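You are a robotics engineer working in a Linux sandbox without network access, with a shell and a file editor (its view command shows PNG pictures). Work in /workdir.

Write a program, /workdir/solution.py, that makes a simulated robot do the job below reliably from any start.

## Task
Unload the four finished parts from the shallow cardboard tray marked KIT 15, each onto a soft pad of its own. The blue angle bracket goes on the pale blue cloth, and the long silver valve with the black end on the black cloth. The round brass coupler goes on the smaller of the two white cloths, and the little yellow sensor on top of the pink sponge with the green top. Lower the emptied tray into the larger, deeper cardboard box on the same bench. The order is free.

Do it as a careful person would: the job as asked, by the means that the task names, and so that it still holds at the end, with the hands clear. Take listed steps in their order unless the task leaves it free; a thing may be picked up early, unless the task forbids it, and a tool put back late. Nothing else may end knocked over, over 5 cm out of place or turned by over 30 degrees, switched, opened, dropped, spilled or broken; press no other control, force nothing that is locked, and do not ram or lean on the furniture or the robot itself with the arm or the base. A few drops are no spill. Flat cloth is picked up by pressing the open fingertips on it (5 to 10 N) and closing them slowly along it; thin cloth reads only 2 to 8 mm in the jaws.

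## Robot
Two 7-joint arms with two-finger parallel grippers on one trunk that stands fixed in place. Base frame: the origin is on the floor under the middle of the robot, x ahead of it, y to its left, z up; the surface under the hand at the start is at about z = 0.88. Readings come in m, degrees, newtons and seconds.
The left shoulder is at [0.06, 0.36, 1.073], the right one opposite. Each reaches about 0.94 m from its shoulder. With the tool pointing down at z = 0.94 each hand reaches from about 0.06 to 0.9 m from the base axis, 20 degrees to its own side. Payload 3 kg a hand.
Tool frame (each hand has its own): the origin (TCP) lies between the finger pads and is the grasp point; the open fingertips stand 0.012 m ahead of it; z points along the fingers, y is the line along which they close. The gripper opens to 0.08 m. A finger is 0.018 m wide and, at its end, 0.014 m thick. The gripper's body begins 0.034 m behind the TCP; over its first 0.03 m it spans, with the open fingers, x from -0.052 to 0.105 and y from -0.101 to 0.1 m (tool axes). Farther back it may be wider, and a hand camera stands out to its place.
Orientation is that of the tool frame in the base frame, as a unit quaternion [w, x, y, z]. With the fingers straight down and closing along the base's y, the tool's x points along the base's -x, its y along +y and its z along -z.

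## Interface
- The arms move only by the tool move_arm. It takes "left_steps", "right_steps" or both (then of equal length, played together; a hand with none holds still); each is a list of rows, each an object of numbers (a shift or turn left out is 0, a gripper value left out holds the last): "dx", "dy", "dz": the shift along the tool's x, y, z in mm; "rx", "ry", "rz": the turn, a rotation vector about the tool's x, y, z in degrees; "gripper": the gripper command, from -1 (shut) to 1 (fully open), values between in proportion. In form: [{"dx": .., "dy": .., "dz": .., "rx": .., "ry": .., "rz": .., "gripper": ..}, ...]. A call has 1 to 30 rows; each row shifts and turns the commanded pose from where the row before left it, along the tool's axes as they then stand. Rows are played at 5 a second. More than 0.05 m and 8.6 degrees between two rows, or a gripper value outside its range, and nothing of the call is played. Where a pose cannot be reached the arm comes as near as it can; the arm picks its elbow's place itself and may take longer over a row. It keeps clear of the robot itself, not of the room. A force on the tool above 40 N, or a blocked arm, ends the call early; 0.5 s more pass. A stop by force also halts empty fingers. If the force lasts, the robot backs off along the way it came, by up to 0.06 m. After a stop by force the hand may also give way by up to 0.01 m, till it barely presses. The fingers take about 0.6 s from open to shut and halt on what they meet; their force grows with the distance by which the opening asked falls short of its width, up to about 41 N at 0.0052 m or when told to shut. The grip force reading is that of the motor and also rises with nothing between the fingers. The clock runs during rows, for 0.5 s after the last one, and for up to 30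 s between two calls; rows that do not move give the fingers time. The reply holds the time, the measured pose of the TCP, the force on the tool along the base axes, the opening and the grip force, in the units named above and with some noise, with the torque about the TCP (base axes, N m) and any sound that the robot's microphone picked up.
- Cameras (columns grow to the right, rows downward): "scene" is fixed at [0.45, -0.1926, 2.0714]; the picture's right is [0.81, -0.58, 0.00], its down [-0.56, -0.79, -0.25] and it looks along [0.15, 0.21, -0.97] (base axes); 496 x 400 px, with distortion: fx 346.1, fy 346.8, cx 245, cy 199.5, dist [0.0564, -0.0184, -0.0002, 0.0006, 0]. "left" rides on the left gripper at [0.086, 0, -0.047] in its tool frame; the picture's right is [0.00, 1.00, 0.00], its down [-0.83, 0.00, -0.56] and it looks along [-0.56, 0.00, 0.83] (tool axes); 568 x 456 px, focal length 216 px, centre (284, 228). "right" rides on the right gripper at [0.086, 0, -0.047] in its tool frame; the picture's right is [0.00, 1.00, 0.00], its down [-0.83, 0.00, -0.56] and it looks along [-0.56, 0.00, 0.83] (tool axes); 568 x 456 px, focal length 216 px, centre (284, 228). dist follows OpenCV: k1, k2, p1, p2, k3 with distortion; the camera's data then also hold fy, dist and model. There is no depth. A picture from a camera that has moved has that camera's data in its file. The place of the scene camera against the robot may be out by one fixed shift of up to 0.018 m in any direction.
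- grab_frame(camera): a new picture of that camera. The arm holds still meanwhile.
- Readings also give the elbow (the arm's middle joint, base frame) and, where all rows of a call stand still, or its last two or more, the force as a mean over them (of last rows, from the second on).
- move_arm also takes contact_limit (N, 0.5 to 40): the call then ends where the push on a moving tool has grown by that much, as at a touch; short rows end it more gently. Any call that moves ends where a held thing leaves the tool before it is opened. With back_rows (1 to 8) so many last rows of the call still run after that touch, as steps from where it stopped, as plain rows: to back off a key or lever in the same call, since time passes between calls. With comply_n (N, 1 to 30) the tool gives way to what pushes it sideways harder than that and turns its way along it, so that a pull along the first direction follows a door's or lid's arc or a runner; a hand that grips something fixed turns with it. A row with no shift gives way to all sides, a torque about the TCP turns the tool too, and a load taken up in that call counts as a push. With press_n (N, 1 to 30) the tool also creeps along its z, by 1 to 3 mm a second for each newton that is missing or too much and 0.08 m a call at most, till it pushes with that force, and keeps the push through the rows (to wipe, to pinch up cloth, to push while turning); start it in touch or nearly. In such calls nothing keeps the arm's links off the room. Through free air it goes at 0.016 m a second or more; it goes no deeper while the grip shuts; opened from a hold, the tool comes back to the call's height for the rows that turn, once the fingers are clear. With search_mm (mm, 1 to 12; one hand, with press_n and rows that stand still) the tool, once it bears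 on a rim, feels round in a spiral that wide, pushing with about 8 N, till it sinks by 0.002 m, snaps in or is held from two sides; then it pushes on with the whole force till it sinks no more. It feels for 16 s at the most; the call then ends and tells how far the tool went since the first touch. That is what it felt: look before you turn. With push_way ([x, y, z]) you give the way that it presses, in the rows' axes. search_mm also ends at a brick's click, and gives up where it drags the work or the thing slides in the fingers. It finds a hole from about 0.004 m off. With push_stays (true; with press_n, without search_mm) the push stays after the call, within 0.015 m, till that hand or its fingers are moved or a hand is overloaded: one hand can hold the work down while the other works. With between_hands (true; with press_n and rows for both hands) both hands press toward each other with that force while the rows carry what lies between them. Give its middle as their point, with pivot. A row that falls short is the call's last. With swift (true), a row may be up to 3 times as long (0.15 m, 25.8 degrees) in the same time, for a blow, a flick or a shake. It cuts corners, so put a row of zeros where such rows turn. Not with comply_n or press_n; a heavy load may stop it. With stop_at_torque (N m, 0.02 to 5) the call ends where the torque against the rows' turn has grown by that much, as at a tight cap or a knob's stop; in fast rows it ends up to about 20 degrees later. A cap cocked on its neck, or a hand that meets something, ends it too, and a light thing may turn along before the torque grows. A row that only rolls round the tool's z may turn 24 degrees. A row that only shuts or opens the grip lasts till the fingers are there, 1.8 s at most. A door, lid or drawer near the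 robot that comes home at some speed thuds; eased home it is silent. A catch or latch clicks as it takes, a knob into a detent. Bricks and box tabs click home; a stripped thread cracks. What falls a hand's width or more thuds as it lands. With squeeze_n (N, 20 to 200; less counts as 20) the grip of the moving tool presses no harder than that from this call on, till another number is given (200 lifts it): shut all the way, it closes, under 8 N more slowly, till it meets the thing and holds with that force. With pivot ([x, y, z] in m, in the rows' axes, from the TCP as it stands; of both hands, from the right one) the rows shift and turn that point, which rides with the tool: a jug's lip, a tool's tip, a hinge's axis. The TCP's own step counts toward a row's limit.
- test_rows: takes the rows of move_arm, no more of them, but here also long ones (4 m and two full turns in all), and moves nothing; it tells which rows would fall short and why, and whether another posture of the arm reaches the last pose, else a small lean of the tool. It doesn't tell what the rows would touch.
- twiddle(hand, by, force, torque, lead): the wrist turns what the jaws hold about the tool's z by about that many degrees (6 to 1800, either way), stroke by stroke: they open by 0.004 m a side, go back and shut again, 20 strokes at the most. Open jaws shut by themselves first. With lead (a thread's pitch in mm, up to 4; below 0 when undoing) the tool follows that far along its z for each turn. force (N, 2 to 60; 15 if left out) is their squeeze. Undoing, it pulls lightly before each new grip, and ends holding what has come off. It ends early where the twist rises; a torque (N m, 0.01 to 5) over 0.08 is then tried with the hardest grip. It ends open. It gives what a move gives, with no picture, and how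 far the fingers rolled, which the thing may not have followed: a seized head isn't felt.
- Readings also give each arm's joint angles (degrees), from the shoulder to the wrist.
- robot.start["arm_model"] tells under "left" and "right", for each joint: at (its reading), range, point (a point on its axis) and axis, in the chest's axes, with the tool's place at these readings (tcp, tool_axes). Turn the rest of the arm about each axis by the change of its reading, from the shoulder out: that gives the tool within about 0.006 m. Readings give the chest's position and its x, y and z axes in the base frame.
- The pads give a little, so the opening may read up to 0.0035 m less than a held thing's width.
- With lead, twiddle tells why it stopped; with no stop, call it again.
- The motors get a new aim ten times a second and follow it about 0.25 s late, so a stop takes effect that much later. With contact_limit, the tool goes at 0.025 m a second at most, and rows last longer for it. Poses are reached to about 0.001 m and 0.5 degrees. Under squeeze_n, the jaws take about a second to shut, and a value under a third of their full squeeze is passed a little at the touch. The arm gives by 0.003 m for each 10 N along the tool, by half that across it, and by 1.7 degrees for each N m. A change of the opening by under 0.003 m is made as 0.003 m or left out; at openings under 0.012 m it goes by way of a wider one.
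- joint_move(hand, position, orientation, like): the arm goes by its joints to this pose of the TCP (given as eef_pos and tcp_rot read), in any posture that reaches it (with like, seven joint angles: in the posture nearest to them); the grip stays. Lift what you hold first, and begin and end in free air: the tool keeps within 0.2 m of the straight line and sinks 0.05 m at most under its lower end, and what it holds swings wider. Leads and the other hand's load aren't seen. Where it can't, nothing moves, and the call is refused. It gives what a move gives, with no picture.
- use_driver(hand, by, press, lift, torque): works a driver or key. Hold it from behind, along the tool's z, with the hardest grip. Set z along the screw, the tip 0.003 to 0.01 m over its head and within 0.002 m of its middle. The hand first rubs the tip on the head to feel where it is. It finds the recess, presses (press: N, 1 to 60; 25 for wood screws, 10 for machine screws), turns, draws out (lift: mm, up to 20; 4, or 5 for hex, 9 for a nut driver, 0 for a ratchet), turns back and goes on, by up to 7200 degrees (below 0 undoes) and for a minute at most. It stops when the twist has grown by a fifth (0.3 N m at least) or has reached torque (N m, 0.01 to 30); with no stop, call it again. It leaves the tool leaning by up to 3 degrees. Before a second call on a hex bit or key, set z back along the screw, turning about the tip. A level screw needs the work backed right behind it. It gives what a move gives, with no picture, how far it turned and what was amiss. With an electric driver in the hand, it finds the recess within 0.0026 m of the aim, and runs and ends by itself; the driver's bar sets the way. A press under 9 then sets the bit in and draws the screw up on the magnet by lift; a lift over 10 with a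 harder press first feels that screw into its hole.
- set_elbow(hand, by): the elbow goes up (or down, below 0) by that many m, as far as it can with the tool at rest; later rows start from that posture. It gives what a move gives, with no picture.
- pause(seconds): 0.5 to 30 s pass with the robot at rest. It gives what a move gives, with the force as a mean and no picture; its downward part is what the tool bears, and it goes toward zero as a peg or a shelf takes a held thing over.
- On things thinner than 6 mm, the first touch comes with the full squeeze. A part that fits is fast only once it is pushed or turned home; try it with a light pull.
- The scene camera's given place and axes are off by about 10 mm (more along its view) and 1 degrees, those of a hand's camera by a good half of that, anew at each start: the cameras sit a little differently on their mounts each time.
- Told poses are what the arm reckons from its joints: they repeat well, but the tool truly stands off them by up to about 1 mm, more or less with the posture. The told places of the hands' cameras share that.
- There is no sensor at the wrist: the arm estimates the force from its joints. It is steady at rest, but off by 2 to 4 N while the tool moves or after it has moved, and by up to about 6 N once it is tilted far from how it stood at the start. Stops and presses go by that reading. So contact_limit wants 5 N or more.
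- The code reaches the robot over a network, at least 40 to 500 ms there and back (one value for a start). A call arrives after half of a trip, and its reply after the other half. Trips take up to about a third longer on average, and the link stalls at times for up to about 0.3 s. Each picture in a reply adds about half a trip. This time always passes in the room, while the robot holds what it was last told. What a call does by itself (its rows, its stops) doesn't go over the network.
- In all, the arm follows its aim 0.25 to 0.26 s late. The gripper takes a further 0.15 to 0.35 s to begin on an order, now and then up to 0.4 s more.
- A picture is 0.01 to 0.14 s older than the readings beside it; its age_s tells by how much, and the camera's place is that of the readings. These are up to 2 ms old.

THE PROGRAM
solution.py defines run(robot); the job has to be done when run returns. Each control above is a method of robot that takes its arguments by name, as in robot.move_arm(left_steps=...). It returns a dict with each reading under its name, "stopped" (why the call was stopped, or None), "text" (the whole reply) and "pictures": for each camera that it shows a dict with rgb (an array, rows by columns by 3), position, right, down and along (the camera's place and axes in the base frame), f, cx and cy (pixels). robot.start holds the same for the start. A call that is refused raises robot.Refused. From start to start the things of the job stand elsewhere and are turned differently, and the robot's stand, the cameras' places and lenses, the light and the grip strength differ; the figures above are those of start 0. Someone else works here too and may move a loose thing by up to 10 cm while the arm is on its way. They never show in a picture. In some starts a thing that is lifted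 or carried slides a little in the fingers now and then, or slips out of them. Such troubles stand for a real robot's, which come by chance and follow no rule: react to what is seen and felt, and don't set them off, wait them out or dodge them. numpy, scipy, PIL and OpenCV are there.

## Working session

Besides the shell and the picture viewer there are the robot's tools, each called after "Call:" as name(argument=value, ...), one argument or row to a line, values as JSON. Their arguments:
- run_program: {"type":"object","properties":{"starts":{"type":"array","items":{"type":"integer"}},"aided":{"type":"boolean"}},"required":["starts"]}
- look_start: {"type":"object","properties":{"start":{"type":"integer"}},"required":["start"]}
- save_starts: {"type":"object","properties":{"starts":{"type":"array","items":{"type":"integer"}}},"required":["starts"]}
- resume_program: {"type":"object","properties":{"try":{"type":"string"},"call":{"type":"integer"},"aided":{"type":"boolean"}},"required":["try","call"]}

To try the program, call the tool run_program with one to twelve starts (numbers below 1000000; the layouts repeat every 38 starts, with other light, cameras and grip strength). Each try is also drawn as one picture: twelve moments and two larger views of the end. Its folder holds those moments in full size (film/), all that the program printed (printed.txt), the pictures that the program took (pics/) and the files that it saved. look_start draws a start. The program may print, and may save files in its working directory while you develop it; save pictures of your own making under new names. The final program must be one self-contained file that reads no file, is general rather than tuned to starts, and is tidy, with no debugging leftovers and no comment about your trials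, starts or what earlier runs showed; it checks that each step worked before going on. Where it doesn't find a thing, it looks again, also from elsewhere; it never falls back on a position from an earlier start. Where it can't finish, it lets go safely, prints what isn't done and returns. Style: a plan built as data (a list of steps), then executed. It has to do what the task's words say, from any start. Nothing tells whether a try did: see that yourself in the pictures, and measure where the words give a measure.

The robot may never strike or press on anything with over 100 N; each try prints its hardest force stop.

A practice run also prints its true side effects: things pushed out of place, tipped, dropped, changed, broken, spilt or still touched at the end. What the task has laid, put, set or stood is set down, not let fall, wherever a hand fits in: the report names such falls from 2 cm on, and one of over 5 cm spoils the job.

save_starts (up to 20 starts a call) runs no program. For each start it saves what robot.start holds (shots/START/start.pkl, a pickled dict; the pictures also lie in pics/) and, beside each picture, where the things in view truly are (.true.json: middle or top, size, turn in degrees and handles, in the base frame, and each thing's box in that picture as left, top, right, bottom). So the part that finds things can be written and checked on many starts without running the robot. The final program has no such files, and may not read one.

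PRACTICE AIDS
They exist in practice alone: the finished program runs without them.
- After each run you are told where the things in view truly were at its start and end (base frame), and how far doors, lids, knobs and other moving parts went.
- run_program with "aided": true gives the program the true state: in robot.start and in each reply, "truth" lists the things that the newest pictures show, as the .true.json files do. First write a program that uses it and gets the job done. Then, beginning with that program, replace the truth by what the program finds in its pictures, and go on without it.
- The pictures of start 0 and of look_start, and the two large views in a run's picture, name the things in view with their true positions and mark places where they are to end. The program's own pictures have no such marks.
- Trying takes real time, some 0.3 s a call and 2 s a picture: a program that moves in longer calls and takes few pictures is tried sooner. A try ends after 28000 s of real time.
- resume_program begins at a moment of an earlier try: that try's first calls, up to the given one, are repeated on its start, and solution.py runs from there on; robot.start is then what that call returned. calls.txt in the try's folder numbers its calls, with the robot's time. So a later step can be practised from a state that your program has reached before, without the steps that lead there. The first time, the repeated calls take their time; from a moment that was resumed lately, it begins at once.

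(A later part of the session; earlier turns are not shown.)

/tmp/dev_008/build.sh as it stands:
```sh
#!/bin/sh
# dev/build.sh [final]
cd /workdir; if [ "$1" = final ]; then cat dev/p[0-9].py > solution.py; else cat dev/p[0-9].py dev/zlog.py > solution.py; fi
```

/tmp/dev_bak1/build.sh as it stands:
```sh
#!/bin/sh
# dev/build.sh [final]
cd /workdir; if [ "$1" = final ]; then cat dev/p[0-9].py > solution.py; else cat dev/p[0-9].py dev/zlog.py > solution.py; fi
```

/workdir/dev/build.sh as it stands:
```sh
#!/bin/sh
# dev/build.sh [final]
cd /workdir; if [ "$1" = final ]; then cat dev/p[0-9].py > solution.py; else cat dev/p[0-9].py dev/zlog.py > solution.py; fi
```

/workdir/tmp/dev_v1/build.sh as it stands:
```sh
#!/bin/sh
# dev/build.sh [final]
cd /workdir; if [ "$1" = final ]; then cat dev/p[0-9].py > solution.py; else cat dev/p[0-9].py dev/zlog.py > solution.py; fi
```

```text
truly, parts that move: ink mixer speed dial turns from 0 (shut) to 60 (open) degrees: -0 at the start, -0 to -0 on the way, -0 at the end; mixer hood turns from 0 (shut) to 80 (open) degrees: -0 at the start, -0 to -0 on the way, -0 at the end; mixer turntable turns from 0 (shut) to 360 (open) degrees: 0 at the start, 0 to 0 on the way, 0 at the end; ink mixer mix button slides from 0 (shut) to 4 (open) mm: -0 at the start, -0 to -0 on the way, -0 at the end
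done: bracket to the blue cloth
done: valve to the black cloth
done: coupler to the small white cloth
done: sensor to the sponge
done: tray to the box
cpu 35.1

start 60: the program ran to its end; ended at 287 s after 146 calls; force stops 0; side effects: none; picture: runs/023_start60/film.png
truly, at the start (base frame, m): angle bracket middle [0.826, -0.159, 0.906], turned 90.0 degrees; test square middle [0.45, -0.11, 0.88], its own corners [[0.343, 0.003, 0.88], [0.337, -0.216, 0.88], [0.557, -0.223, 0.88], [0.563, -0.003, 0.88]], 100% lying open; solenoid valve middle [0.903, -0.044, 0.904], turned 90.0 degrees; test square middle [0.45, 0.16, 0.88], its own corners [[0.35, 0.28, 0.88], [0.33, 0.061, 0.88], [0.55, 0.041, 0.88], [0.569, 0.26, 0.88]], 100% lying open; air coupler middle [0.828, -0.049, 0.903], turned 90.0 degrees; shop rag middle [0.407, -0.368, 0.881], its own corners [[0.492, -0.444, 0.881], [0.483, -0.287, 0.881], [0.326, -0.293, 0.881], [0.335, -0.45, 0.881]], 100% lying open; proximity sensor middle [0.9, -0.154, 0.895], turned 90.0 degrees; scouring sponge middle [0.805, -0.341, 0.896]; kit box middle [0.862, -0.1, 0.902], turned 90.0 degrees; shipping box middle [0.806, 0.319, 0.925], turned 53.0 degrees; mixer hood middle [0.66, -0.55, 1.083], turned to -0.0 degrees (shut 0.0, open 80.0); mixer turntable middle [0.69, -0.55, 0.992], turned to 0.0 degrees (shut 0.0, open 360.0); ink mixer speed dial middle [0.546, -0.464, 0.936], turned to -0.0 degrees (shut 0.0, open 60.0); test square middle [0.45, 0.43, 0.88], its own corners [[0.335, 0.535, 0.88], [0.345, 0.315, 0.88], [0.565, 0.325, 0.88], [0.555, 0.545, 0.88]], 100% lying open
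truly, at the end (base frame, m): angle bracket middle [0.45, -0.111, 0.903], turned 103.0 degrees; test square middle [0.45, -0.11, 0.88], its own corners [[0.343, 0.003, 0.88], [0.337, -0.216, 0.88], [0.557, -0.223, 0.88], [0.563, -0.003, 0.88]], 100% lying open; solenoid valve middle [0.449, 0.16, 0.9], turned 115.0 degrees; test square middle [0.45, 0.16, 0.88], its own corners [[0.35, 0.28, 0.88], [0.33, 0.061, 0.88], [0.549, 0.041, 0.88], [0.569, 0.26, 0.88]], 100% lying open; air coupler middle [0.405, -0.368, 0.9], turned -28.0 degrees; shop rag middle [0.407, -0.368, 0.881], its own corners [[0.492, -0.444, 0.881], [0.483, -0.287, 0.881], [0.326, -0.293, 0.881], [0.335, -0.45, 0.881]], 100% lying open; proximity sensor middle [0.805, -0.341, 0.923], turned -99.0 degrees; scouring sponge middle [0.805, -0.341, 0.896]; kit box middle [0.815, 0.314, 0.906], turned 53.0 degrees; shipping box middle [0.806, 0.319, 0.925], turned 53.0 degrees; mixer hood middle [0.66, -0.55, 1.083], turned to -0.0 degrees (shut 0.0, open 80.0); ink mixer speed dial middle [0.546, -0.464, 0.936], turned to -0.0 degrees (shut 0.0, open 60.0); test square middle [0.45, 0.43, 0.88], its own corners [[0.335, 0.535, 0.88], [0.345, 0.315, 0.88], [0.565, 0.325, 0.88], [0.555, 0.545, 0.88]], 100% lying open; ink mixer mix button middle [0.552, -0.635, 0.944], slid to -0.0 (shut 0.0, open 0.004); mixer turntable middle [0.69, -0.55, 0.992], turned to 0.0 degrees (shut 0.0, open 360.0); ink batch tub middle [0.452, -0.801, 0.936], turned -95.0 degrees
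truly, parts that move: mixer hood turns from 0 (shut) to 80 (open) degrees: -0 at the start, -0 to -0 on the way, -0 at the end; mixer turntable turns from 0 (shut) to 360 (open) degrees: 0 at the start, 0 to 0 on the way, 0 at the end; ink mixer speed dial turns from 0 (shut) to 60 (open) degrees: -0 at the start, -0 to -0 on the way, -0 at the end; ink mixer mix button slides from 0 (shut) to 4 (open) mm: -0 at the start, -0 to -0 on the way, -0 at the end
the sensor slipped out of the fingers
the sensor lies differently now
done: bracket to the blue cloth
done: valve to the black cloth
done: coupler to the small white cloth
done: sensor to the sponge
done: tray to the box
cpu 45.8
```

```bash
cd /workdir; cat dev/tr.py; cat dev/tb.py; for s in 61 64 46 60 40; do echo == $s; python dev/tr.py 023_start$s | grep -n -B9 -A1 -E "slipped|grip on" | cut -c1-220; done
```

```text
"""python dev/tr.py RUN [from to]: compact trace"""
import sys; sys.path.insert(0,'/workdir/dev')
import util as U, numpy as np
from t2 import err, SHAPES
L=U.runlog('/workdir/runs/'+sys.argv[1]); a,b=(int(sys.argv[2]),int(sys.argv[3])) if len(sys.argv)>2 else (0,9999); T={}; prev=None; last=''
for i,(n,k,r) in enumerate(L[1:]+[('end',{},dict(snap=L[0][2]['end']))],1):
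    s=r['snap']; out=[]
    if prev and L[i-1][0]=='grab_frame' or i==8:
        for name,p in s['things'].items():
            q=prev['things'].get(name)
            if q is None or np.abs(p-q)[:3,3].max()>.004 or np.abs(p-q).max()>.15:
                e=1000*np.linalg.norm((p-T[name])[:2,3]) if name in T else -1
                if i!=8 or e>5 or p[2,2]<.9: out.append('%s(%.3f,%.3f%s)e%.0f'%(name,*p[:2,3],'' if p[2,2]>.9 else ' tilted',e))
        if s['doubtful']!=prev['doubtful']: out.append('doubt='+','.join(s['doubtful']))
    T.update(U.true_things(r.get('truth',[]))); 
    if a<=i<=b:
        if out: print('      ->',' '.join(out))
        for t in dict.fromkeys(s['notes']): print('      !!',t)
        w='/'.join(x for x in s['where'] if x not in('carry_out','transfer','move','travel','swing','play','line','put_down','approach','look','<genexpr>','make_sure_of')); w,last=('"' if w==last else w),w
        if n=='grab_frame': print(i,'pic',k['camera'][0],w)
        elif n!='end':
            h=k.get('hand') or('left' if 'left_steps' in k else 'right')
            print(i,n[0],h[0],'%.0f'%r['time_s'],'%.3f %.3f %.3f'%tuple(r[h+'_eef_pos']),'o%.1f'%(1000*r[h+'_opening']),w,(r['stopped'] or '').split(': ')[-1][:25])
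    prev=s
"""python dev/tb.py RUN thing [from to]: belief against truth at each picture, with troubles"""
import sys; sys.path.insert(0,'/workdir/dev')
import util as U, numpy as np
from t2 import SHAPES, apply
L=U.runlog('/workdir/runs/'+sys.argv[1]); n=sys.argv[2]; a,b=(int(sys.argv[3]),int(sys.argv[4])) if len(sys.argv)>3 else (0,9999); last=None
for i in range(max(a,1),min(b,len(L)-1)):
    r=L[i][2]; s=L[i+1][2]['snap']; notes=[x for x in dict.fromkeys(r['snap']['notes']) if n in x]
    if notes: print(i,'!!',*notes)
    t=[t for t in r.get('truth',[]) if U.NAMES.get(t['name'])==n]
    if L[i][0]=='grab_frame' and t and n in s['things']:
        t=t[0]; p=s['things'][n]; m=apply(p,SHAPES[n].middle[None])[0]
        line='true %s y%.0f t%.0f | bel e%s y%.0f t%.0f %s'%(np.round(t['centre'],3),t['yaw'],t['tilt'],np.int32(np.round(1000*(m-t['centre']))),np.degrees(np.arctan2(p[1,0],p[0,0])),np.degrees(np.arccos(np.clip(p[2,2],-1,1))),'DOUBT'*(n in s['doubtful']))
        if line!=last: print(i,[w for w in r['snap']['where'] if w in('find','take_hold','try_landing','inspect')],line)
        last=line
== 61
76-72 m l 201 0.561 0.109 0.962 o39.8 take_hold/set_fingers 
77-73 pic l take_hold
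78-74 m l 203 0.561 0.106 0.952 o39.8 " 
79-75 m l 206 0.561 0.107 0.901 o39.8 " 
80-76 m l 207 0.561 0.107 0.902 o25.3 take_hold/set_fingers 
81-77 m l 209 0.561 0.107 0.962 o0.0  the held thing left the t
82-78 p r 210 0.520 -0.500 1.210 o43.7 check_hold 
83-79 m l 212 0.561 0.107 0.962 o40.0 check_hold/lose/release/set_fingers 
84-80 m l 214 0.560 0.107 1.023 o40.0 check_hold/lose/release 
85:      !! the sensor slipped out of the fingers
86-81 j l 216 0.561 0.042 1.079 o40.0 find/look_at 
== 64
85-79 pic l take_hold
86-80 m l 156 0.561 0.222 0.953 o40.0 " 
87-81 m l 159 0.561 0.221 0.901 o40.0 " 
88-82 m l 160 0.561 0.221 0.901 o25.2 take_hold/set_fingers 
89-83 m l 161 0.562 0.221 0.961 o25.2  
90-84 j l 164 0.621 0.272 0.972 o0.0 try_landing the held thing left the t
91-85 p r 165 0.520 -0.500 1.210 o43.9 check_hold 
92-86 m l 166 0.620 0.271 0.972 o40.0 check_hold/lose/release/set_fingers 
93-87 m l 168 0.619 0.271 1.033 o40.0 check_hold/lose/release 
94:      !! the sensor slipped out of the fingers
95-88 j l 169 0.676 0.239 1.078 o40.0 find/look_at 
== 46
81-75 m l 169 0.510 0.157 0.962 o40.1 take_hold/set_fingers 
82-76 pic l take_hold
83-77 m l 171 0.511 0.156 0.952 o40.1 " 
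84-78 m l 173 0.512 0.155 0.903 o40.1 " 
85-79 m l 175 0.512 0.155 0.903 o25.3 take_hold/set_fingers 
86-80 m l 176 0.512 0.156 0.962 o0.0  the held thing left the t
87-81 p r 178 0.520 -0.440 1.210 o52.0 check_hold 
88-82 m l 179 0.512 0.156 0.962 o39.9 check_hold/lose/release/set_fingers 
89-83 m l 181 0.512 0.156 1.022 o39.9 check_hold/lose/release 
90:      !! the sensor slipped out of the fingers
91-84 j l 182 0.482 0.099 1.079 o39.9 find/look_at 
--
122-113 m l 238 0.463 0.095 1.040 o18.2 take_hold/set_fingers 
123-114 pic l take_hold
124-115 m l 240 0.462 0.096 0.969 o18.2 " 
125-116 m l 243 0.462 0.096 0.919 o18.2 " 
126-117 m l 244 0.462 0.097 0.919 o4.1 take_hold/set_fingers 
127-118 m l 246 0.463 0.096 0.974 o0.0  the held thing left the t
128-119 p r 247 0.520 -0.440 1.210 o52.0 check_hold 
129-120 m l 248 0.463 0.096 0.974 o18.0 check_hold/lose/release/set_fingers 
130-121 m l 250 0.462 0.096 1.040 o18.0 check_hold/lose/release 
131:      !! the tray slipped out of the fingers
132-122 j l 252 0.550 0.052 1.175 o18.0 find/look_at 
== 60
80-74 m r 149 0.729 -0.104 0.962 o40.0 take_hold/set_fingers 
81-75 pic r take_hold
82-76 m r 150 0.729 -0.104 0.952 o40.0 " 
83-77 m r 153 0.729 -0.104 0.902 o40.0 " 
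84-78 m r 154 0.729 -0.104 0.902 o25.5 take_hold/set_fingers 
85-79 m r 156 0.729 -0.104 0.962 o0.0  the held thing left the t
86-80 p r 158 0.729 -0.104 0.962 o0.0 check_hold 
87-81 m r 159 0.729 -0.104 0.962 o40.0 check_hold/lose/release/set_fingers 
88-82 m r 161 0.729 -0.104 1.022 o40.0 check_hold/lose/release 
89:      !! the sensor slipped out of the fingers
90-83 j r 162 0.699 -0.047 1.079 o40.0 find/look_at 
== 40
66-61 j r 120 0.428 -0.331 0.964 o46.5 take_hold 
67-62 j r 123 0.788 -0.116 0.962 o46.5 " 
68-63 m r 124 0.788 -0.116 0.962 o39.6 take_hold/set_fingers 
69-64 pic r take_hold
70-65 m r 126 0.787 -0.117 0.953 o39.6 " 
71-66 m r 128 0.787 -0.118 0.901 o39.6 " 
72-67 m r 130 0.787 -0.118 0.901 o0.0 take_hold/set_fingers 
73-68 m r 131 0.787 -0.118 0.901 o39.9 take_hold/release/set_fingers 
74-69 m r 132 0.787 -0.118 0.962 o39.9 take_hold/release 
75:      !! the grip on the sensor failed
76-70 j r 134 0.787 -0.170 1.079 o39.9 find/look_at 
```

```bash
cd /workdir; python dev/tb.py 023_start40 sensor; for s in 61 64 46 60; do echo == $s; python dev/tb.py 023_start$s sensor 70 140; done; cat dev/t34.py | head -30; for s in 59 56 61 62 64 65 41 46; do OMP_NUM_THREADS=1 python dev/t34.py 023_start$s | cut -c1-200 | tail -2; done
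```

```text
8 [] true [ 0.788 -0.112  0.895] y90 t0 | bel e[0 0 0] y90 t0 
11 ['find'] true [ 0.788 -0.112  0.895] y90 t0 | bel e[-1  1  0] y90 t0 
14 ['take_hold'] true [ 0.788 -0.112  0.895] y90 t0 | bel e[0 2 0] y91 t0 
64 ['take_hold'] true [ 0.788 -0.112  0.895] y90 t0 | bel e[-1  0  0] y91 t0 
70 !! the grip on the sensor failed
72 ['find'] true [ 0.784 -0.049  0.895] y90 t0 | bel e[-2  0  0] y89 t0 
85 ['try_landing'] true [ 0.9   -0.251  0.982] y17 t1 | bel e[0 0 0] y17 t1 
93 [] true [ 0.901 -0.253  0.923] y17 t0 | bel e[-1  1  0] y17 t0 
116 ['inspect'] true [ 0.901 -0.253  0.923] y17 t0 | bel e[-2 -1  0] y16 t0 
== 61
70 [] true [0.562 0.101 0.895] y-90 t0 | bel e[-1  2  0] y-89 t0 
73 ['take_hold'] true [0.562 0.101 0.895] y-90 t0 | bel e[-1  0  0] y-90 t0 
81 !! the sensor slipped out of the fingers
83 ['find'] true [0.559 0.102 0.895] y-95 t0 | bel e[ 2 -1  0] y-90 t0 DOUBT
85 ['find'] true [0.559 0.102 0.895] y-95 t0 | bel e[-1  1  0] y-94 t0 
90 ['take_hold'] true [0.559 0.102 0.895] y-95 t0 | bel e[0 0 0] y-95 t0 
96 ['try_landing'] true [0.697 0.339 0.983] y-151 t0 | bel e[0 1 0] y-151 t0 
103 [] true [0.697 0.342 0.923] y-151 t0 | bel e[-1  0  0] y-151 t0 
125 ['inspect'] true [0.697 0.342 0.923] y-151 t0 | bel e[0 0 0] y-152 t0 
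127 ['inspect'] true [0.697 0.342 0.923] y-151 t0 | bel e[0 1 0] y-151 t0 
== 64
75 [] true [0.562 0.216 0.895] y-90 t0 | bel e[-1  2  0] y-87 t0 
79 ['take_hold'] true [0.562 0.216 0.895] y-90 t0 | bel e[-1  0  0] y-90 t0 
88 !! the sensor slipped out of the fingers
90 ['find'] true [0.605 0.248 0.897] y-25 t90 | bel e[20 20 -2] y-34 t0 DOUBT
92 ['find'] true [0.605 0.248 0.897] y-25 t90 | bel e[-1  1  0] y-26 t90 
97 ['take_hold'] true [0.605 0.248 0.897] y-25 t90 | bel e[0 1 0] y-29 t90 
104 ['try_landing'] true [0.714 0.42  0.983] y116 t4 | bel e[ 0 -1  0] y117 t0 
111 [] true [0.712 0.416 0.923] y121 t0 | bel e[-1  0  0] y118 t0 
134 ['inspect'] true [0.712 0.416 0.923] y121 t0 | bel e[0 1 0] y119 t0 
== 46
73 [] true [0.512 0.148 0.895] y-90 t0 | bel e[-2  2  0] y-92 t0 
76 ['take_hold'] true [0.512 0.148 0.895] y-90 t0 | bel e[0 2 0] y-90 t0 
84 !! the sensor slipped out of the fingers
86 ['find'] true [0.511 0.15  0.895] y-92 t0 | bel e[1 0 0] y-90 t0 DOUBT
88 ['find'] true [0.511 0.15  0.895] y-92 t0 | bel e[1 2 0] y-91 t0 
93 ['take_hold'] true [0.511 0.15  0.895] y-92 t0 | bel e[1 1 0] y-91 t0 
100 ['try_landing'] true [0.402 0.494 0.983] y43 t0 | bel e[-1  0  0] y43 t0 
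107 [] true [0.4   0.492 0.923] y43 t0 | bel e[-1  1  0] y42 t0 
== 60
71 [] true [ 0.729 -0.098  0.895] y89 t0 | bel e[0 0 0] y90 t0 
75 ['take_hold'] true [ 0.729 -0.098  0.895] y89 t0 | bel e[0 0 0] y89 t0 
83 !! the sensor slipped out of the fingers
85 ['find'] true [ 0.728 -0.098  0.895] y89 t0 | bel e[0 0 0] y89 t0 DOUBT
87 ['find'] true [ 0.728 -0.098  0.895] y89 t0 | bel e[0 0 0] y91 t0 
92 ['take_hold'] true [ 0.717 -0.008  0.895] y90 t0 | bel e[0 2 0] y89 t0 
93 !! the sensor lies differently now
98 ['take_hold'] true [ 0.717 -0.008  0.895] y90 t0 | bel e[0 0 0] y90 t0 
105 ['try_landing'] true [ 0.806 -0.341  0.983] y-100 t0 | bel e[-1 -1  0] y-100 t0 
112 [] true [ 0.805 -0.341  0.923] y-99 t0 | bel e[-1 -1  0] y-101 t0 
138 ['inspect'] true [ 0.805 -0.341  0.923] y-99 t0 | bel e[ 0 -1  0] y-100 t0 
"""least true-ish clearance (no margin) of the arms from shelf and posts: in the survey, and later"""
import sys; sys.path.insert(0,'/workdir/dev')
from t7 import *
run=sys.argv[1]; L=U.runlog('/workdir/runs/'+run); r=R(); r.start=L[0][2]; job=Job(r); M=U.log_truth(L)['mixer']
def room(names): x=Room({}); x.blocks=[(M,b,0) for b in SHAPES['mixer'].blocks if b.material in names]; return x
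out=[]
for a in job.arms:
    Q=[(i,np.radians(x[a.side+'_joint angles'])) for i,(_,_,x) in enumerate(L) if 'left_eef_pos' in x]
    for names in (('shelf',),('post',)):
        rm=room(names); c=[(i,min(rm.arm_clearance(a,np.linspace(p,q,12)).min(),.09)) for (_,p),(i,q) in zip(Q,Q[1:])]
        c0=min(rm.arm_clearance(a,Q[0][1][None]).min(),.09); late=min(((v,i) for i,v in c if i>7))
        out.append('%s %s %3.0f>%3.0f %3.0f@%-3d'%(a.side[0],names[0],1000*c0,1000*min(v for i,v in c if i<8),1000*late[0],late[1]))
if M[0,0]<0: print(run.ljust(12),' | '.join(out))
023_start59  l shelf  27> 27  31@108 | l post  90> 90  81@64  | r shelf  -6> -6  36@11  | r post  90> 90  34@48 
023_start56  l shelf  23> 23  41@108 | l post  90> 90  36@78  | r shelf  32> 32  37@9   | r post  90> 90  35@47 
023_start61  l shelf  10> 10  34@11  | l post  90> 90  83@68  | r shelf  90> 90  41@10  | r post  45> 45  33@130
023_start62  l shelf  58> 58  40@107 | l post  90> 90  83@60  | r shelf  90> 90  53@108 | r post  90> 90  34@46 
023_start64  l shelf  13> 13  35@30  | l post  90> 90  41@109 | r shelf   7>  7  35@11  | r post  78> 78  31@142
023_start65  l shelf  31> 31  31@119 | l post  90> 90  90@9   | r shelf  82> 82  43@11  | r post  90> 90  32@49 
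023_start41  l shelf  25> 25  31@119 | l post  90> 90  42@82  | r shelf  81> 80  43@11  | r post   3>  3   3@10 
023_start46  l shelf   8>  8  37@8   | l post  90> 90  89@71  | r shelf  67> 67  57@64  | r post  90> 90  41@37 
```

View /workdir/runs/023_start46/film.png

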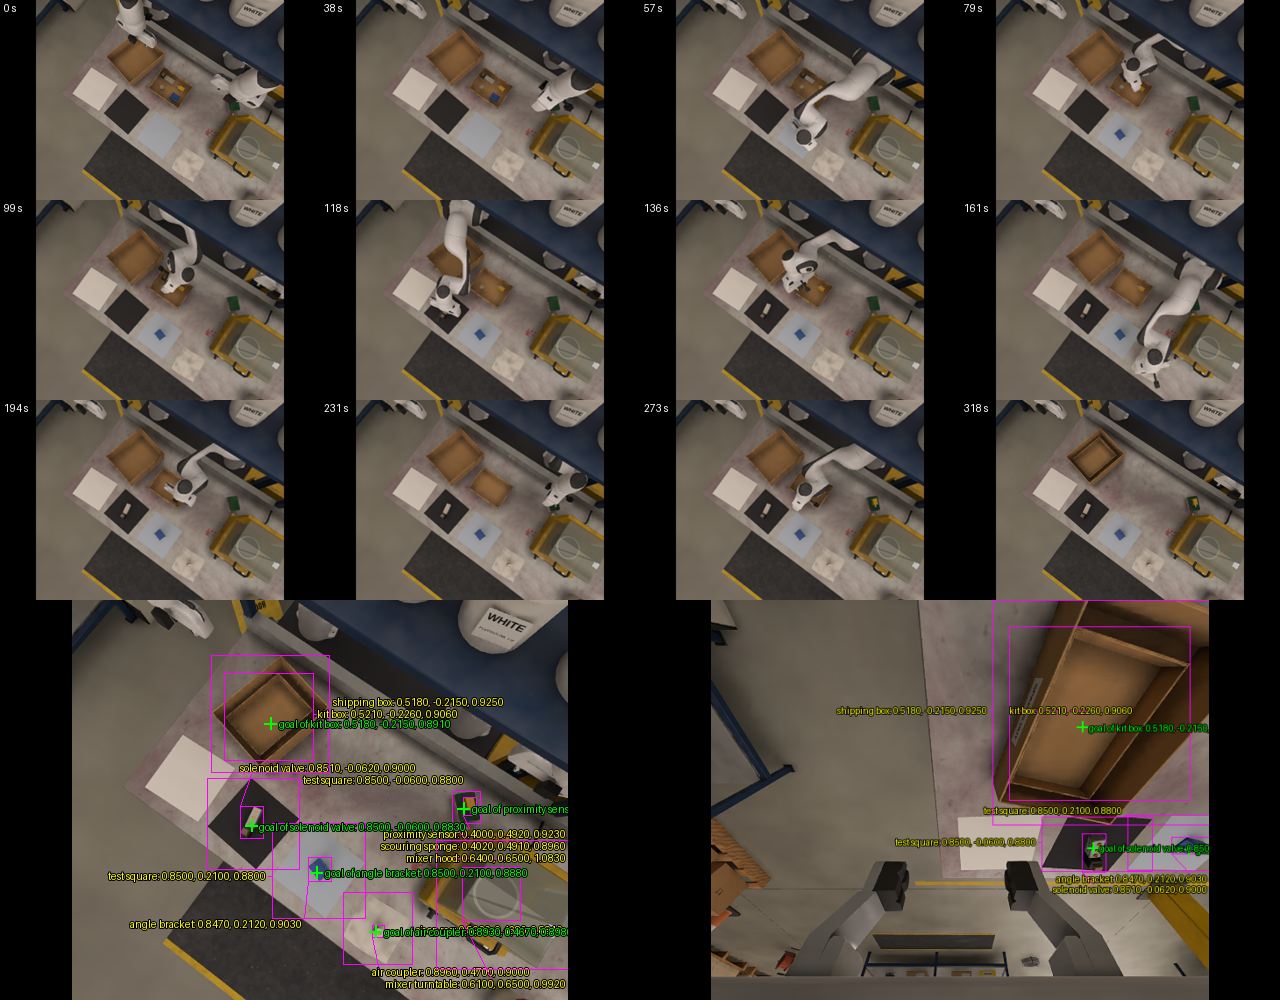

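```bash
cd /workdir; cat dev/zsab.py; sh dev/build.sh; cat dev/zsab.py >> solution.py
```

```text
# ---- dev only: drop each thing once at an awkward place
_put, _dropped = Job.put_down, set()
def _sab(job, arm, goal):
    name = arm.hold.name; rng = np.random.default_rng(int(abs(arm.pose[0, 3]) * 1e6)); things = job.bench.things
    if not _dropped: _dropped.update(rng.permutation(['bracket', 'valve', 'coupler', 'tray'])[:2].tolist())
    if name in _dropped or goal not in SHAPES: return _put(job, arm, goal)
    _dropped.add(name); mid = apply(arm.pose @ arm.hold.inside, SHAPES[name].middle[None])[0]
    for _ in range(30):
        if name == 'tray':
            box = things['box'][:3, 3]; spot = box + (mid - box) * rng.uniform(0.1, 0.6) + rng.normal(0, .02, 3); what = 'box'
        elif name == 'sensor' and rng.random() < .5:
            spot = apply(things['sponge'], np.array([[0, rng.choice([-1, 1]) * rng.uniform(.025, .04), 0]]))[0]; what = 'sponge edge'
        else:
            loc = apply(np.linalg.inv(things['tray']), mid[None])[0]; k = int(rng.random() < .4)
            loc[k] = np.sign(loc[k]) * ((.118, .088)[k] + rng.uniform(-.018, .01)); spot = apply(things['tray'], loc[None])[0]; what = 'wall'
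        pose = moved(arm.pose, (spot - mid) * (1, 1, 0)); st = best_stance(arm, job.room(arm), pose, [0], spheres_in_flight(arm))
        if st: break
    job.travel(arm, st.above); job.bench.fallen.add(name); arm.hold = arm.hold._replace(opening=max(arm.hold.opening, .06)); job.lose(arm)
    raise Trouble(f'<dropped {name} on {what}>')
Job.put_down = _sab
```

Call:
run_program(
  starts=[15,19,3,22],
  aided=true,
)

```text
start 15: the program ran to its end; ended at 593 s after 256 calls; force stops 0; side effects: ship box was pushed out of place; picture: runs/024_start15/film.png
truly, at the start (base frame, m): angle bracket middle [0.713, -0.1, 0.906], turned 90.0 degrees; test square middle [0.45, -0.11, 0.88], its own corners [[0.343, 0.003, 0.88], [0.337, -0.217, 0.88], [0.557, -0.223, 0.88], [0.563, -0.003, 0.88]], 100% lying open; solenoid valve middle [0.791, 0.015, 0.904], turned 90.0 degrees; test square middle [0.45, 0.16, 0.88], its own corners [[0.35, 0.28, 0.88], [0.33, 0.06, 0.88], [0.55, 0.04, 0.88], [0.57, 0.26, 0.88]], 100% lying open; air coupler middle [0.716, 0.01, 0.903], turned 90.0 degrees; shop rag middle [0.407, -0.368, 0.881], its own corners [[0.492, -0.444, 0.881], [0.483, -0.287, 0.881], [0.326, -0.293, 0.881], [0.335, -0.451, 0.881]], 100% lying open; proximity sensor middle [0.788, -0.095, 0.895], turned 90.0 degrees; scouring sponge middle [0.81, -0.289, 0.896]; kit box middle [0.75, -0.041, 0.902], turned 90.0 degrees; shipping box middle [0.792, 0.296, 0.925], turned -172.0 degrees; ink mixer speed dial middle [0.546, -0.465, 0.936], turned to -0.0 degrees (shut 0.0, open 60.0); mixer hood middle [0.66, -0.55, 1.083], turned to -0.0 degrees (shut 0.0, open 80.0); test square middle [0.45, 0.43, 0.88], its own corners [[0.335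, 0.535, 0.88], [0.345, 0.315, 0.88], [0.565, 0.325, 0.88], [0.555, 0.545, 0.88]], 100% lying open; mixer turntable middle [0.69, -0.55, 0.992], turned to 0.0 degrees (shut 0.0, open 360.0)
truly, at the end (base frame, m): angle bracket middle [0.452, -0.11, 0.903], turned 104.0 degrees; test square middle [0.45, -0.11, 0.88], its own corners [[0.343, 0.003, 0.88], [0.337, -0.217, 0.88], [0.557, -0.223, 0.88], [0.563, -0.003, 0.88]], 100% lying open; solenoid valve middle [0.449, 0.159, 0.9], turned 69.0 degrees; test square middle [0.45, 0.16, 0.88], its own corners [[0.35, 0.28, 0.88], [0.33, 0.06, 0.88], [0.549, 0.04, 0.88], [0.57, 0.26, 0.88]], 100% lying open; air coupler middle [0.405, -0.368, 0.9], turned 58.0 degrees; shop rag middle [0.407, -0.368, 0.881], its own corners [[0.492, -0.444, 0.881], [0.483, -0.287, 0.881], [0.326, -0.293, 0.881], [0.335, -0.451, 0.881]], 100% lying open; proximity sensor middle [0.809, -0.294, 0.923], turned 108.0 degrees; scouring sponge middle [0.811, -0.289, 0.896]; kit box middle [0.812, 0.363, 0.906], turned 4.0 degrees; shipping box middle [0.802, 0.362, 0.925], turned -176.0 degrees; mixer hood middle [0.66, -0.55, 1.083], turned to -0.0 degrees (shut 0.0, open 80.0); ink mixer speed dial middle [0.546, -0.465, 0.936], turned to -0.0 degrees (shut 0.0, open 60.0); test square middle [0.45, 0.43, 0.88], its own corners [[0.335, 0.535, 0.88], [0.345, 0.315, 0.88], [0.565, 0.325, 0.88], [0.555, 0.545, 0.88]], 100% lying open; ink mixer mix button middle [0.552, -0.635, 0.944], slid to -0.0 (shut 0.0, open 0.004); mixer turntable middle [0.69, -0.55, 0.992], turned to 0.0 degrees (shut 0.0, open 360.0); ink batch tub middle [0.452, -0.801, 0.936], turned -95.0 degrees
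truly, parts that move: ink mixer speed dial turns from 0 (shut) to 60 (open) degrees: -0 at the start, -0 to -0 on the way, -0 at the end; mixer hood turns from 0 (shut) to 80 (open) degrees: -0 at the start, -0 to -0 on the way, -0 at the end; mixer turntable turns from 0 (shut) to 360 (open) degrees: 0 at the start, 0 to 0 on the way, 0 at the end; ink mixer mix button slides from 0 (shut) to 4 (open) mm: -0 at the start, -0 to -0 on the way, -0 at the end
the bracket lies differently now
<dropped valve on wall>
the grip on the valve failed
the grip on the valve failed
<dropped sensor on sponge edge>
the left arm did not arrive: stopped (left hand): the held thing left the tool; the commanded pose is now the measured one
the tray slipped out of the fingers
done: bracket to the blue cloth
done: valve to the black cloth
done: coupler to the small white cloth
done: sensor to the sponge
done: tray to the box
cpu 116.2

start 19: the program ran to its end; ended at 1101 s after 453 calls; force stops 0; side effects: none; picture: runs/024_start19/film.png
truly, at the start (base frame, m): angle bracket middle [0.593, 0.259, 0.906], turned -90.0 degrees; test square middle [0.9, 0.21, 0.88], its own corners [[1.007, 0.097, 0.88], [1.013, 0.317, 0.88], [0.793, 0.323, 0.88], [0.787, 0.103, 0.88]], 100% lying open; solenoid valve middle [0.515, 0.144, 0.904], turned -90.0 degrees; test square middle [0.9, -0.06, 0.88], its own corners [[1.0, -0.18, 0.88], [1.02, 0.04, 0.88], [0.8, 0.06, 0.88], [0.78, -0.16, 0.88]], 100% lying open; air coupler middle [0.59, 0.149, 0.903], turned -90.0 degrees; shop rag middle [0.943, 0.468, 0.881], its own corners [[0.858, 0.544, 0.881], [0.867, 0.387, 0.881], [1.024, 0.393, 0.881], [1.015, 0.551, 0.881]], 100% lying open; proximity sensor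 middle [0.518, 0.254, 0.895], turned -90.0 degrees; scouring sponge middle [0.419, 0.485, 0.896]; kit box middle [0.556, 0.2, 0.902], turned -90.0 degrees; shipping box middle [0.586, -0.224, 0.925], turned 110.0 degrees; mixer hood middle [0.69, 0.65, 1.083], turned to -0.0 degrees (shut 0.0, open 80.0); mixer turntable middle [0.66, 0.65, 0.992], turned to 0.0 degrees (shut 0.0, open 360.0); ink tub middle [0.455, -0.082, 1.636], turned 115.0 degrees; ink tub middle [0.455, 0.057, 1.636], turned 91.0 degrees
truly, at the end (base frame, m): angle bracket middle [0.901, 0.209, 0.903], turned 73.0 degrees; test square middle [0.9, 0.21, 0.88], its own corners [[1.007, 0.097, 0.88], [1.013, 0.317, 0.88], [0.793, 0.323, 0.88], [0.787, 0.103, 0.88]], 100% lying open; solenoid valve middle [0.534, 0.039, 0.899], turned -82.0 degrees; test square middle [0.9, -0.06, 0.88], its own corners [[1.0, -0.18, 0.88], [1.02, 0.04, 0.88], [0.8, 0.06, 0.88], [0.78, -0.16, 0.88]], 100% lying open; air coupler middle [0.929, 0.454, 0.901], turned -23.0 degrees; shop rag middle [0.943, 0.468, 0.881], its own corners [[0.858, 0.544, 0.881], [0.867, 0.387, 0.881], [1.024, 0.393, 0.881], [1.015, 0.551, 0.881]], 100% lying open; proximity sensor middle [0.418, 0.484, 0.923], turned -62.0 degrees; scouring sponge middle [0.419, 0.485, 0.896]; kit box middle [0.529, 0.085, 0.902], turned -89.0 degrees; shipping box middle [0.586, -0.224, 0.925], turned 110.0 degrees; mixer hood middle [0.69, 0.65, 1.083], turned to -0.0 degrees (shut 0.0, open 80.0); mixer turntable middle [0.66, 0.65, 0.992], turned to 0.0 degrees (shut 0.0, open 360.0)
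truly, parts that move: mixer hood turns from 0 (shut) to 80 (open) degrees: -0 at the start, -0 to -0 on the way, -0 at the end; mixer turntable turns from 0 (shut) to 360 (open) degrees: 0 at the start, 0 to 0 on the way, 0 at the end; ink mixer speed dial turns from 0 (shut) to 60 (open) degrees: -0 at the start, -0 to -0 on the way, -0 at the end
<dropped valve on wall>
the grip on the valve failed
<dropped coupler on wall>
<dropped sensor on wall>
the grip on the valve failed
the sensor lies differently now
done: bracket to the blue cloth
NOT done: valve to the black cloth
done: coupler to the small white cloth
done: sensor to the sponge
NOT done: tray to the box
cpu 354.6

start 3: the program ran to its end; ended at 688 s after 273 calls; force stops 0; side effects: none; picture: runs/024_start3/film.png
truly, at the start (base frame, m): angle bracket middle [0.537, 0.266, 0.906], turned -90.0 degrees; test square middle [0.8, 0.26, 0.88], its own corners [[0.907, 0.146, 0.88], [0.913, 0.366, 0.88], [0.694, 0.373, 0.88], [0.687, 0.153, 0.88]], 100% lying open; solenoid valve middle [0.459, 0.151, 0.904], turned -90.0 degrees; test square middle [0.8, -0.01, 0.88], its own corners [[0.899, -0.13, 0.88], [0.92, 0.089, 0.88], [0.7, 0.109, 0.88], [0.68, -0.11, 0.88]], 100% lying open; air coupler middle [0.534, 0.156, 0.903], turned -90.0 degrees; shop rag middle [0.843, 0.518, 0.881], its own corners [[0.758, 0.594, 0.881], [0.767, 0.437, 0.881], [0.924, 0.443, 0.881], [0.915, 0.6, 0.881]], 100% lying open; proximity sensor middle [0.462, 0.261, 0.895], turned -90.0 degrees; scouring sponge middle [0.311, 0.671, 0.896]; kit box middle [0.5, 0.207, 0.902], turned -90.0 degrees; shipping box middle [0.429, -0.246, 0.925], turned 106.0 degrees; mixer hood middle [0.59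, 0.7, 1.083], turned to -0.0 degrees (shut 0.0, open 80.0); mixer turntable middle [0.56, 0.7, 0.992], turned to 0.0 degrees (shut 0.0, open 360.0); ink mixer speed dial middle [0.704, 0.615, 0.936], turned to -0.0 degrees (shut 0.0, open 60.0); ink tub middle [0.355, -0.032, 1.636], turned 115.0 degrees
truly, at the end (base frame, m): angle bracket middle [0.805, 0.26, 0.903], turned -92.0 degrees; test square middle [0.8, 0.26, 0.88], its own corners [[0.907, 0.146, 0.88], [0.913, 0.366, 0.88], [0.694, 0.373, 0.88], [0.687, 0.153, 0.88]], 100% lying open; solenoid valve middle [0.798, -0.01, 0.9], turned 160.0 degrees; test square middle [0.8, -0.01, 0.88], its own corners [[0.899, -0.13, 0.88], [0.92, 0.089, 0.88], [0.7, 0.109, 0.88], [0.68, -0.11, 0.88]], 100% lying open; air coupler middle [0.844, 0.522, 0.893], turned -14.0 degrees; shop rag middle [0.843, 0.518, 0.881], its own corners [[0.758, 0.594, 0.881], [0.767, 0.437, 0.881], [0.924, 0.443, 0.881], [0.915, 0.6, 0.881]], 100% lying open; proximity sensor middle [0.308, 0.669, 0.923], turned 71.0 degrees; scouring sponge middle [0.311, 0.671, 0.896]; kit box middle [0.435, -0.243, 0.906], turned -74.0 degrees; shipping box middle [0.429, -0.246, 0.925], turned 106.0 degrees; mixer hood middle [0.59, 0.7, 1.083], turned to -0.0 degrees (shut 0.0, open 80.0); mixer turntable middle [0.56, 0.7, 0.992], turned to 0.0 degrees (shut 0.0, open 360.0); ink tub middle [0.355, 0.506, 1.636], turned 100.0 degrees; ink tub middle [0.355, 0.382, 1.636], turned 90.0 degrees
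truly, parts that move: mixer hood turns from 0 (shut) to 80 (open) degrees: -0 at the start, -0 to -0 on the way, -0 at the end; mixer turntable turns from 0 (shut) to 360 (open) degrees: 0 at the start, 0 to 0 on the way, 0 at the end; ink mixer speed dial turns from 0 (shut) to 60 (open) degrees: -0 at the start, -0 to -0 on the way, -0 at the end; ink mixer mix button slides from 0 (shut) to 4 (open) mm: -0 at the start, -0 to -0 on the way, -0 at the end
<dropped valve on wall>
<dropped coupler on wall>
<dropped sensor on wall>
the sensor lies differently now
done: bracket to the blue cloth
done: valve to the black cloth
done: coupler to the small white cloth
done: sensor to the sponge
done: tray to the box
cpu 342.7

start 22: the program ran to its end; ended at 498 s after 225 calls; force stops 0; side effects: none; picture: runs/024_start22/film.png
truly, at the start (base frame, m): angle bracket middle [0.826, -0.159, 0.906], turned 90.0 degrees; test square middle [0.45, -0.11, 0.88], its own corners [[0.343, 0.003, 0.88], [0.337, -0.216, 0.88], [0.557, -0.223, 0.88], [0.563, -0.003, 0.88]], 100% lying open; solenoid valve middle [0.903, -0.044, 0.904], turned 90.0 degrees; test square middle [0.45, 0.16, 0.88], its own corners [[0.35, 0.28, 0.88], [0.33, 0.061, 0.88], [0.55, 0.041, 0.88], [0.569, 0.26, 0.88]], 100% lying open; air coupler middle [0.828, -0.049, 0.903], turned 90.0 degrees; shop rag middle [0.407, -0.368, 0.881], its own corners [[0.492, -0.444, 0.881], [0.483, -0.287, 0.881], [0.326, -0.293, 0.881], [0.335, -0.45, 0.881]], 100% lying open; proximity sensor middle [0.9, -0.154, 0.895], turned 90.0 degrees; scouring sponge middle [0.805, -0.341, 0.896]; kit box middle [0.862, -0.1, 0.902], turned 90.0 degrees; shipping box middle [0.806, 0.319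, 0.925], turned 53.0 degrees; ink mixer speed dial middle [0.546, -0.464, 0.936], turned to -0.0 degrees (shut 0.0, open 60.0); mixer hood middle [0.66, -0.55, 1.083], turned to -0.0 degrees (shut 0.0, open 80.0); mixer turntable middle [0.69, -0.55, 0.992], turned to 0.0 degrees (shut 0.0, open 360.0)
truly, at the end (base frame, m): angle bracket middle [0.45, -0.111, 0.91], turned 108.0 degrees; test square middle [0.45, -0.11, 0.88], its own corners [[0.343, 0.003, 0.88], [0.337, -0.216, 0.88], [0.557, -0.223, 0.88], [0.563, -0.003, 0.88]], 100% lying open; solenoid valve middle [0.449, 0.16, 0.9], turned 115.0 degrees; test square middle [0.45, 0.16, 0.88], its own corners [[0.35, 0.28, 0.88], [0.33, 0.061, 0.88], [0.55, 0.041, 0.88], [0.569, 0.26, 0.88]], 100% lying open; air coupler middle [0.407, -0.367, 0.893], turned 106.0 degrees; shop rag middle [0.407, -0.368, 0.881], its own corners [[0.492, -0.444, 0.881], [0.483, -0.287, 0.881], [0.326, -0.293, 0.881], [0.335, -0.45, 0.881]], 100% lying open; proximity sensor middle [0.801, -0.337, 0.923], turned 141.0 degrees; scouring sponge middle [0.805, -0.341, 0.896]; kit box middle [0.815, 0.315, 0.906], turned 53.0 degrees; shipping box middle [0.806, 0.319, 0.925], turned 53.0 degrees; mixer hood middle [0.66, -0.55, 1.083], turned to -0.0 degrees (shut 0.0, open 80.0); ink mixer speed dial middle [0.546, -0.464, 0.936], turned to -0.0 degrees (shut 0.0, open 60.0); test square middle [0.45, 0.43, 0.88], its own corners [[0.335, 0.535, 0.88], [0.345, 0.315, 0.88], [0.565, 0.325, 0.88], [0.555, 0.545, 0.88]], 100% lying open; ink mixer mix button middle [0.552, -0.635, 0.944], slid to -0.0 (shut 0.0, open 0.004); mixer turntable middle [0.69, -0.55, 0.992], turned to 0.0 degrees (shut 0.0, open 360.0); ink batch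 tub middle [0.452, -0.801, 0.936], turned -95.0 degrees
truly, parts that move: ink mixer speed dial turns from 0 (shut) to 60 (open) degrees: -0 at the start, -0 to -0 on the way, -0 at the end; mixer hood turns from 0 (shut) to 80 (open) degrees: -0 at the start, -0 to -0 on the way, -0 at the end; mixer turntable turns from 0 (shut) to 360 (open) degrees: 0 at the start, 0 to 0 on the way, 0 at the end; ink mixer mix button slides from 0 (shut) to 4 (open) mm: -0 at the start, -0 to -0 on the way, -0 at the end
<dropped bracket on wall>
<dropped coupler on wall>
<dropped sensor on wall>
done: bracket to the blue cloth
done: valve to the black cloth
done: coupler to the small white cloth
done: sensor to the sponge
done: tray to the box
cpu 160.2
```

```bash
cd /workdir; sh dev/build.sh; python dev/tr.py 024_start15 195 256 | cut -c1-170; python dev/tb.py 024_start15 box 180; python dev/tb.py 024_start15 tray 180
```

```text
195 m r 470 0.813 -0.297 0.929 o25.9 _sab/try_landing/lower the force on the tool cha
196 p r 472 0.813 -0.297 0.929 o25.9 _sab/try_landing/lower/check_hold 
197 m r 474 0.813 -0.297 0.928 o48.0 _sab/release/set_fingers 
198 m r 475 0.813 -0.297 0.988 o48.0 _sab/release 
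199 pic r 
200 j r 478 0.813 -0.239 1.001 o48.0 find_top/look_at 
201 m r 480 0.813 -0.239 1.001 o80.0 find_top/look_at/set_fingers 
202 pic r find_top/look_at
203 j r 484 0.806 -0.173 1.033 o80.0 take_hold/park 
204 j r 487 0.360 -0.500 1.210 o80.0 " 
205 j l 490 0.662 -0.042 1.039 o51.8 take_hold 
206 m l 492 0.663 -0.042 1.039 o17.9 take_hold/set_fingers 
207 pic l take_hold
208 m l 494 0.663 -0.041 0.970 o17.9 " 
209 m l 497 0.662 -0.041 0.918 o17.9 " 
210 m l 498 0.662 -0.041 0.918 o3.8 take_hold/set_fingers 
211 m l 500 0.662 -0.041 1.039 o3.8  
212 j l 502 0.698 0.142 1.041 o0.0 _sab the held thing left the t
      !! the left arm did not arrive: stopped (left hand): the held thing left the tool; the commanded pose is now the measured one
213 j l 504 0.706 -0.041 1.098 o0.0 let_go/_sab/try_landing 
214 pic l "
      -> tray(0.794,-0.041)e134
215 j l 507 0.661 -0.042 1.039 o0.0 " 
216 m l 508 0.662 -0.041 1.026 o0.0 let_go/_sab/try_landing/lower 
217 m l 512 0.661 -0.041 0.932 o0.0 " 
218 m l 514 0.662 -0.041 0.918 o0.0 " 
219 m l 516 0.662 -0.041 0.918 o17.9 let_go/_sab/try_landing/lower/check_hold/lose/release/set_fingers 
220 m l 518 0.662 -0.041 1.038 o17.9 let_go/_sab/try_landing/lower/check_hold/lose/release 
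      !! the tray slipped out of the fingers
221 j l 521 0.667 0.007 1.175 o17.9 find/look_at 
222 m l 522 0.667 0.007 1.174 o80.0 find/look_at/set_fingers 
223 pic l find/look_at
224 j l 525 0.574 -0.041 1.174 o80.0 " 
225 pic l "
      -> tray(0.746,0.085)e1 doubt=
226 j l 531 0.718 -0.030 1.039 o80.0 take_hold 
227 m l 533 0.719 -0.030 1.039 o17.9 take_hold/set_fingers 
228 pic l take_hold
229 m l 535 0.718 -0.030 0.969 o17.9 " 
230 m l 538 0.718 -0.031 0.918 o17.9 " 
231 m l 539 0.717 -0.031 0.918 o3.8 take_hold/set_fingers 
232 m l 542 0.718 -0.031 1.038 o3.8  
233 j l 545 0.746 0.291 1.115 o3.8 _sab/try_landing 
234 pic l "
      -> tray(0.861,0.308)e1 doubt=box
235 j l 550 0.710 0.392 1.211 o3.8 _sab/try_landing/find/look_at 
236 pic l "
      -> box(0.805,0.362)e3 tray(0.607,0.451)e1 doubt=
237 j l 555 0.759 0.359 1.114 o3.8 _sab/try_landing 
238 pic l "
      -> tray(0.874,0.367)e1
239 j l 557 0.700 0.355 1.059 o3.8 " 
240 m l 558 0.698 0.355 1.047 o3.8 _sab/try_landing/lower 
241 m l 563 0.698 0.355 0.953 o3.8 " 
242 m l 565 0.698 0.355 0.939 o3.8 " 
243 m l 566 0.698 0.355 0.939 o17.9 _sab/release/set_fingers 
244 m l 568 0.699 0.355 1.040 o17.9 _sab/release 
245 pic l 
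246 j l 572 0.360 0.500 1.210 o17.9 inspect/look_at/park 
247 j r 576 0.786 -0.229 1.092 o80.0 inspect/look_at 
248 j r 577 0.781 -0.239 1.065 o80.0 " 
249 pic r "
250 j r 581 0.379 -0.322 1.093 o80.0 " 
251 pic r "
252 j r 585 0.398 0.160 1.128 o80.0 " 
253 pic r "
254 j r 588 0.407 -0.087 1.129 o80.0 " 
255 pic r "
256 j r 593 0.360 -0.500 1.210 o80.0 withdraw/park Traceback (most recent call last):
  File "/workdir/dev/tb.py", line 5, in <module>
    L=U.runlog('/workdir/runs/'+sys.argv[1]); n=sys.argv[2]; a,b=(int(sys.argv[3]),int(sys.argv[4])) if len(sys.argv)>3 else (0,9999); last=None
                                                                                       ~~~~~~~~^^^
IndexError: list index out of range
Traceback (most recent call last):
  File "/workdir/dev/tb.py", line 5, in <module>
    L=U.runlog('/workdir/runs/'+sys.argv[1]); n=sys.argv[2]; a,b=(int(sys.argv[3]),int(sys.argv[4])) if len(sys.argv)>3 else (0,9999); last=None
                                                                                       ~~~~~~~~^^^
IndexError: list index out of range
```

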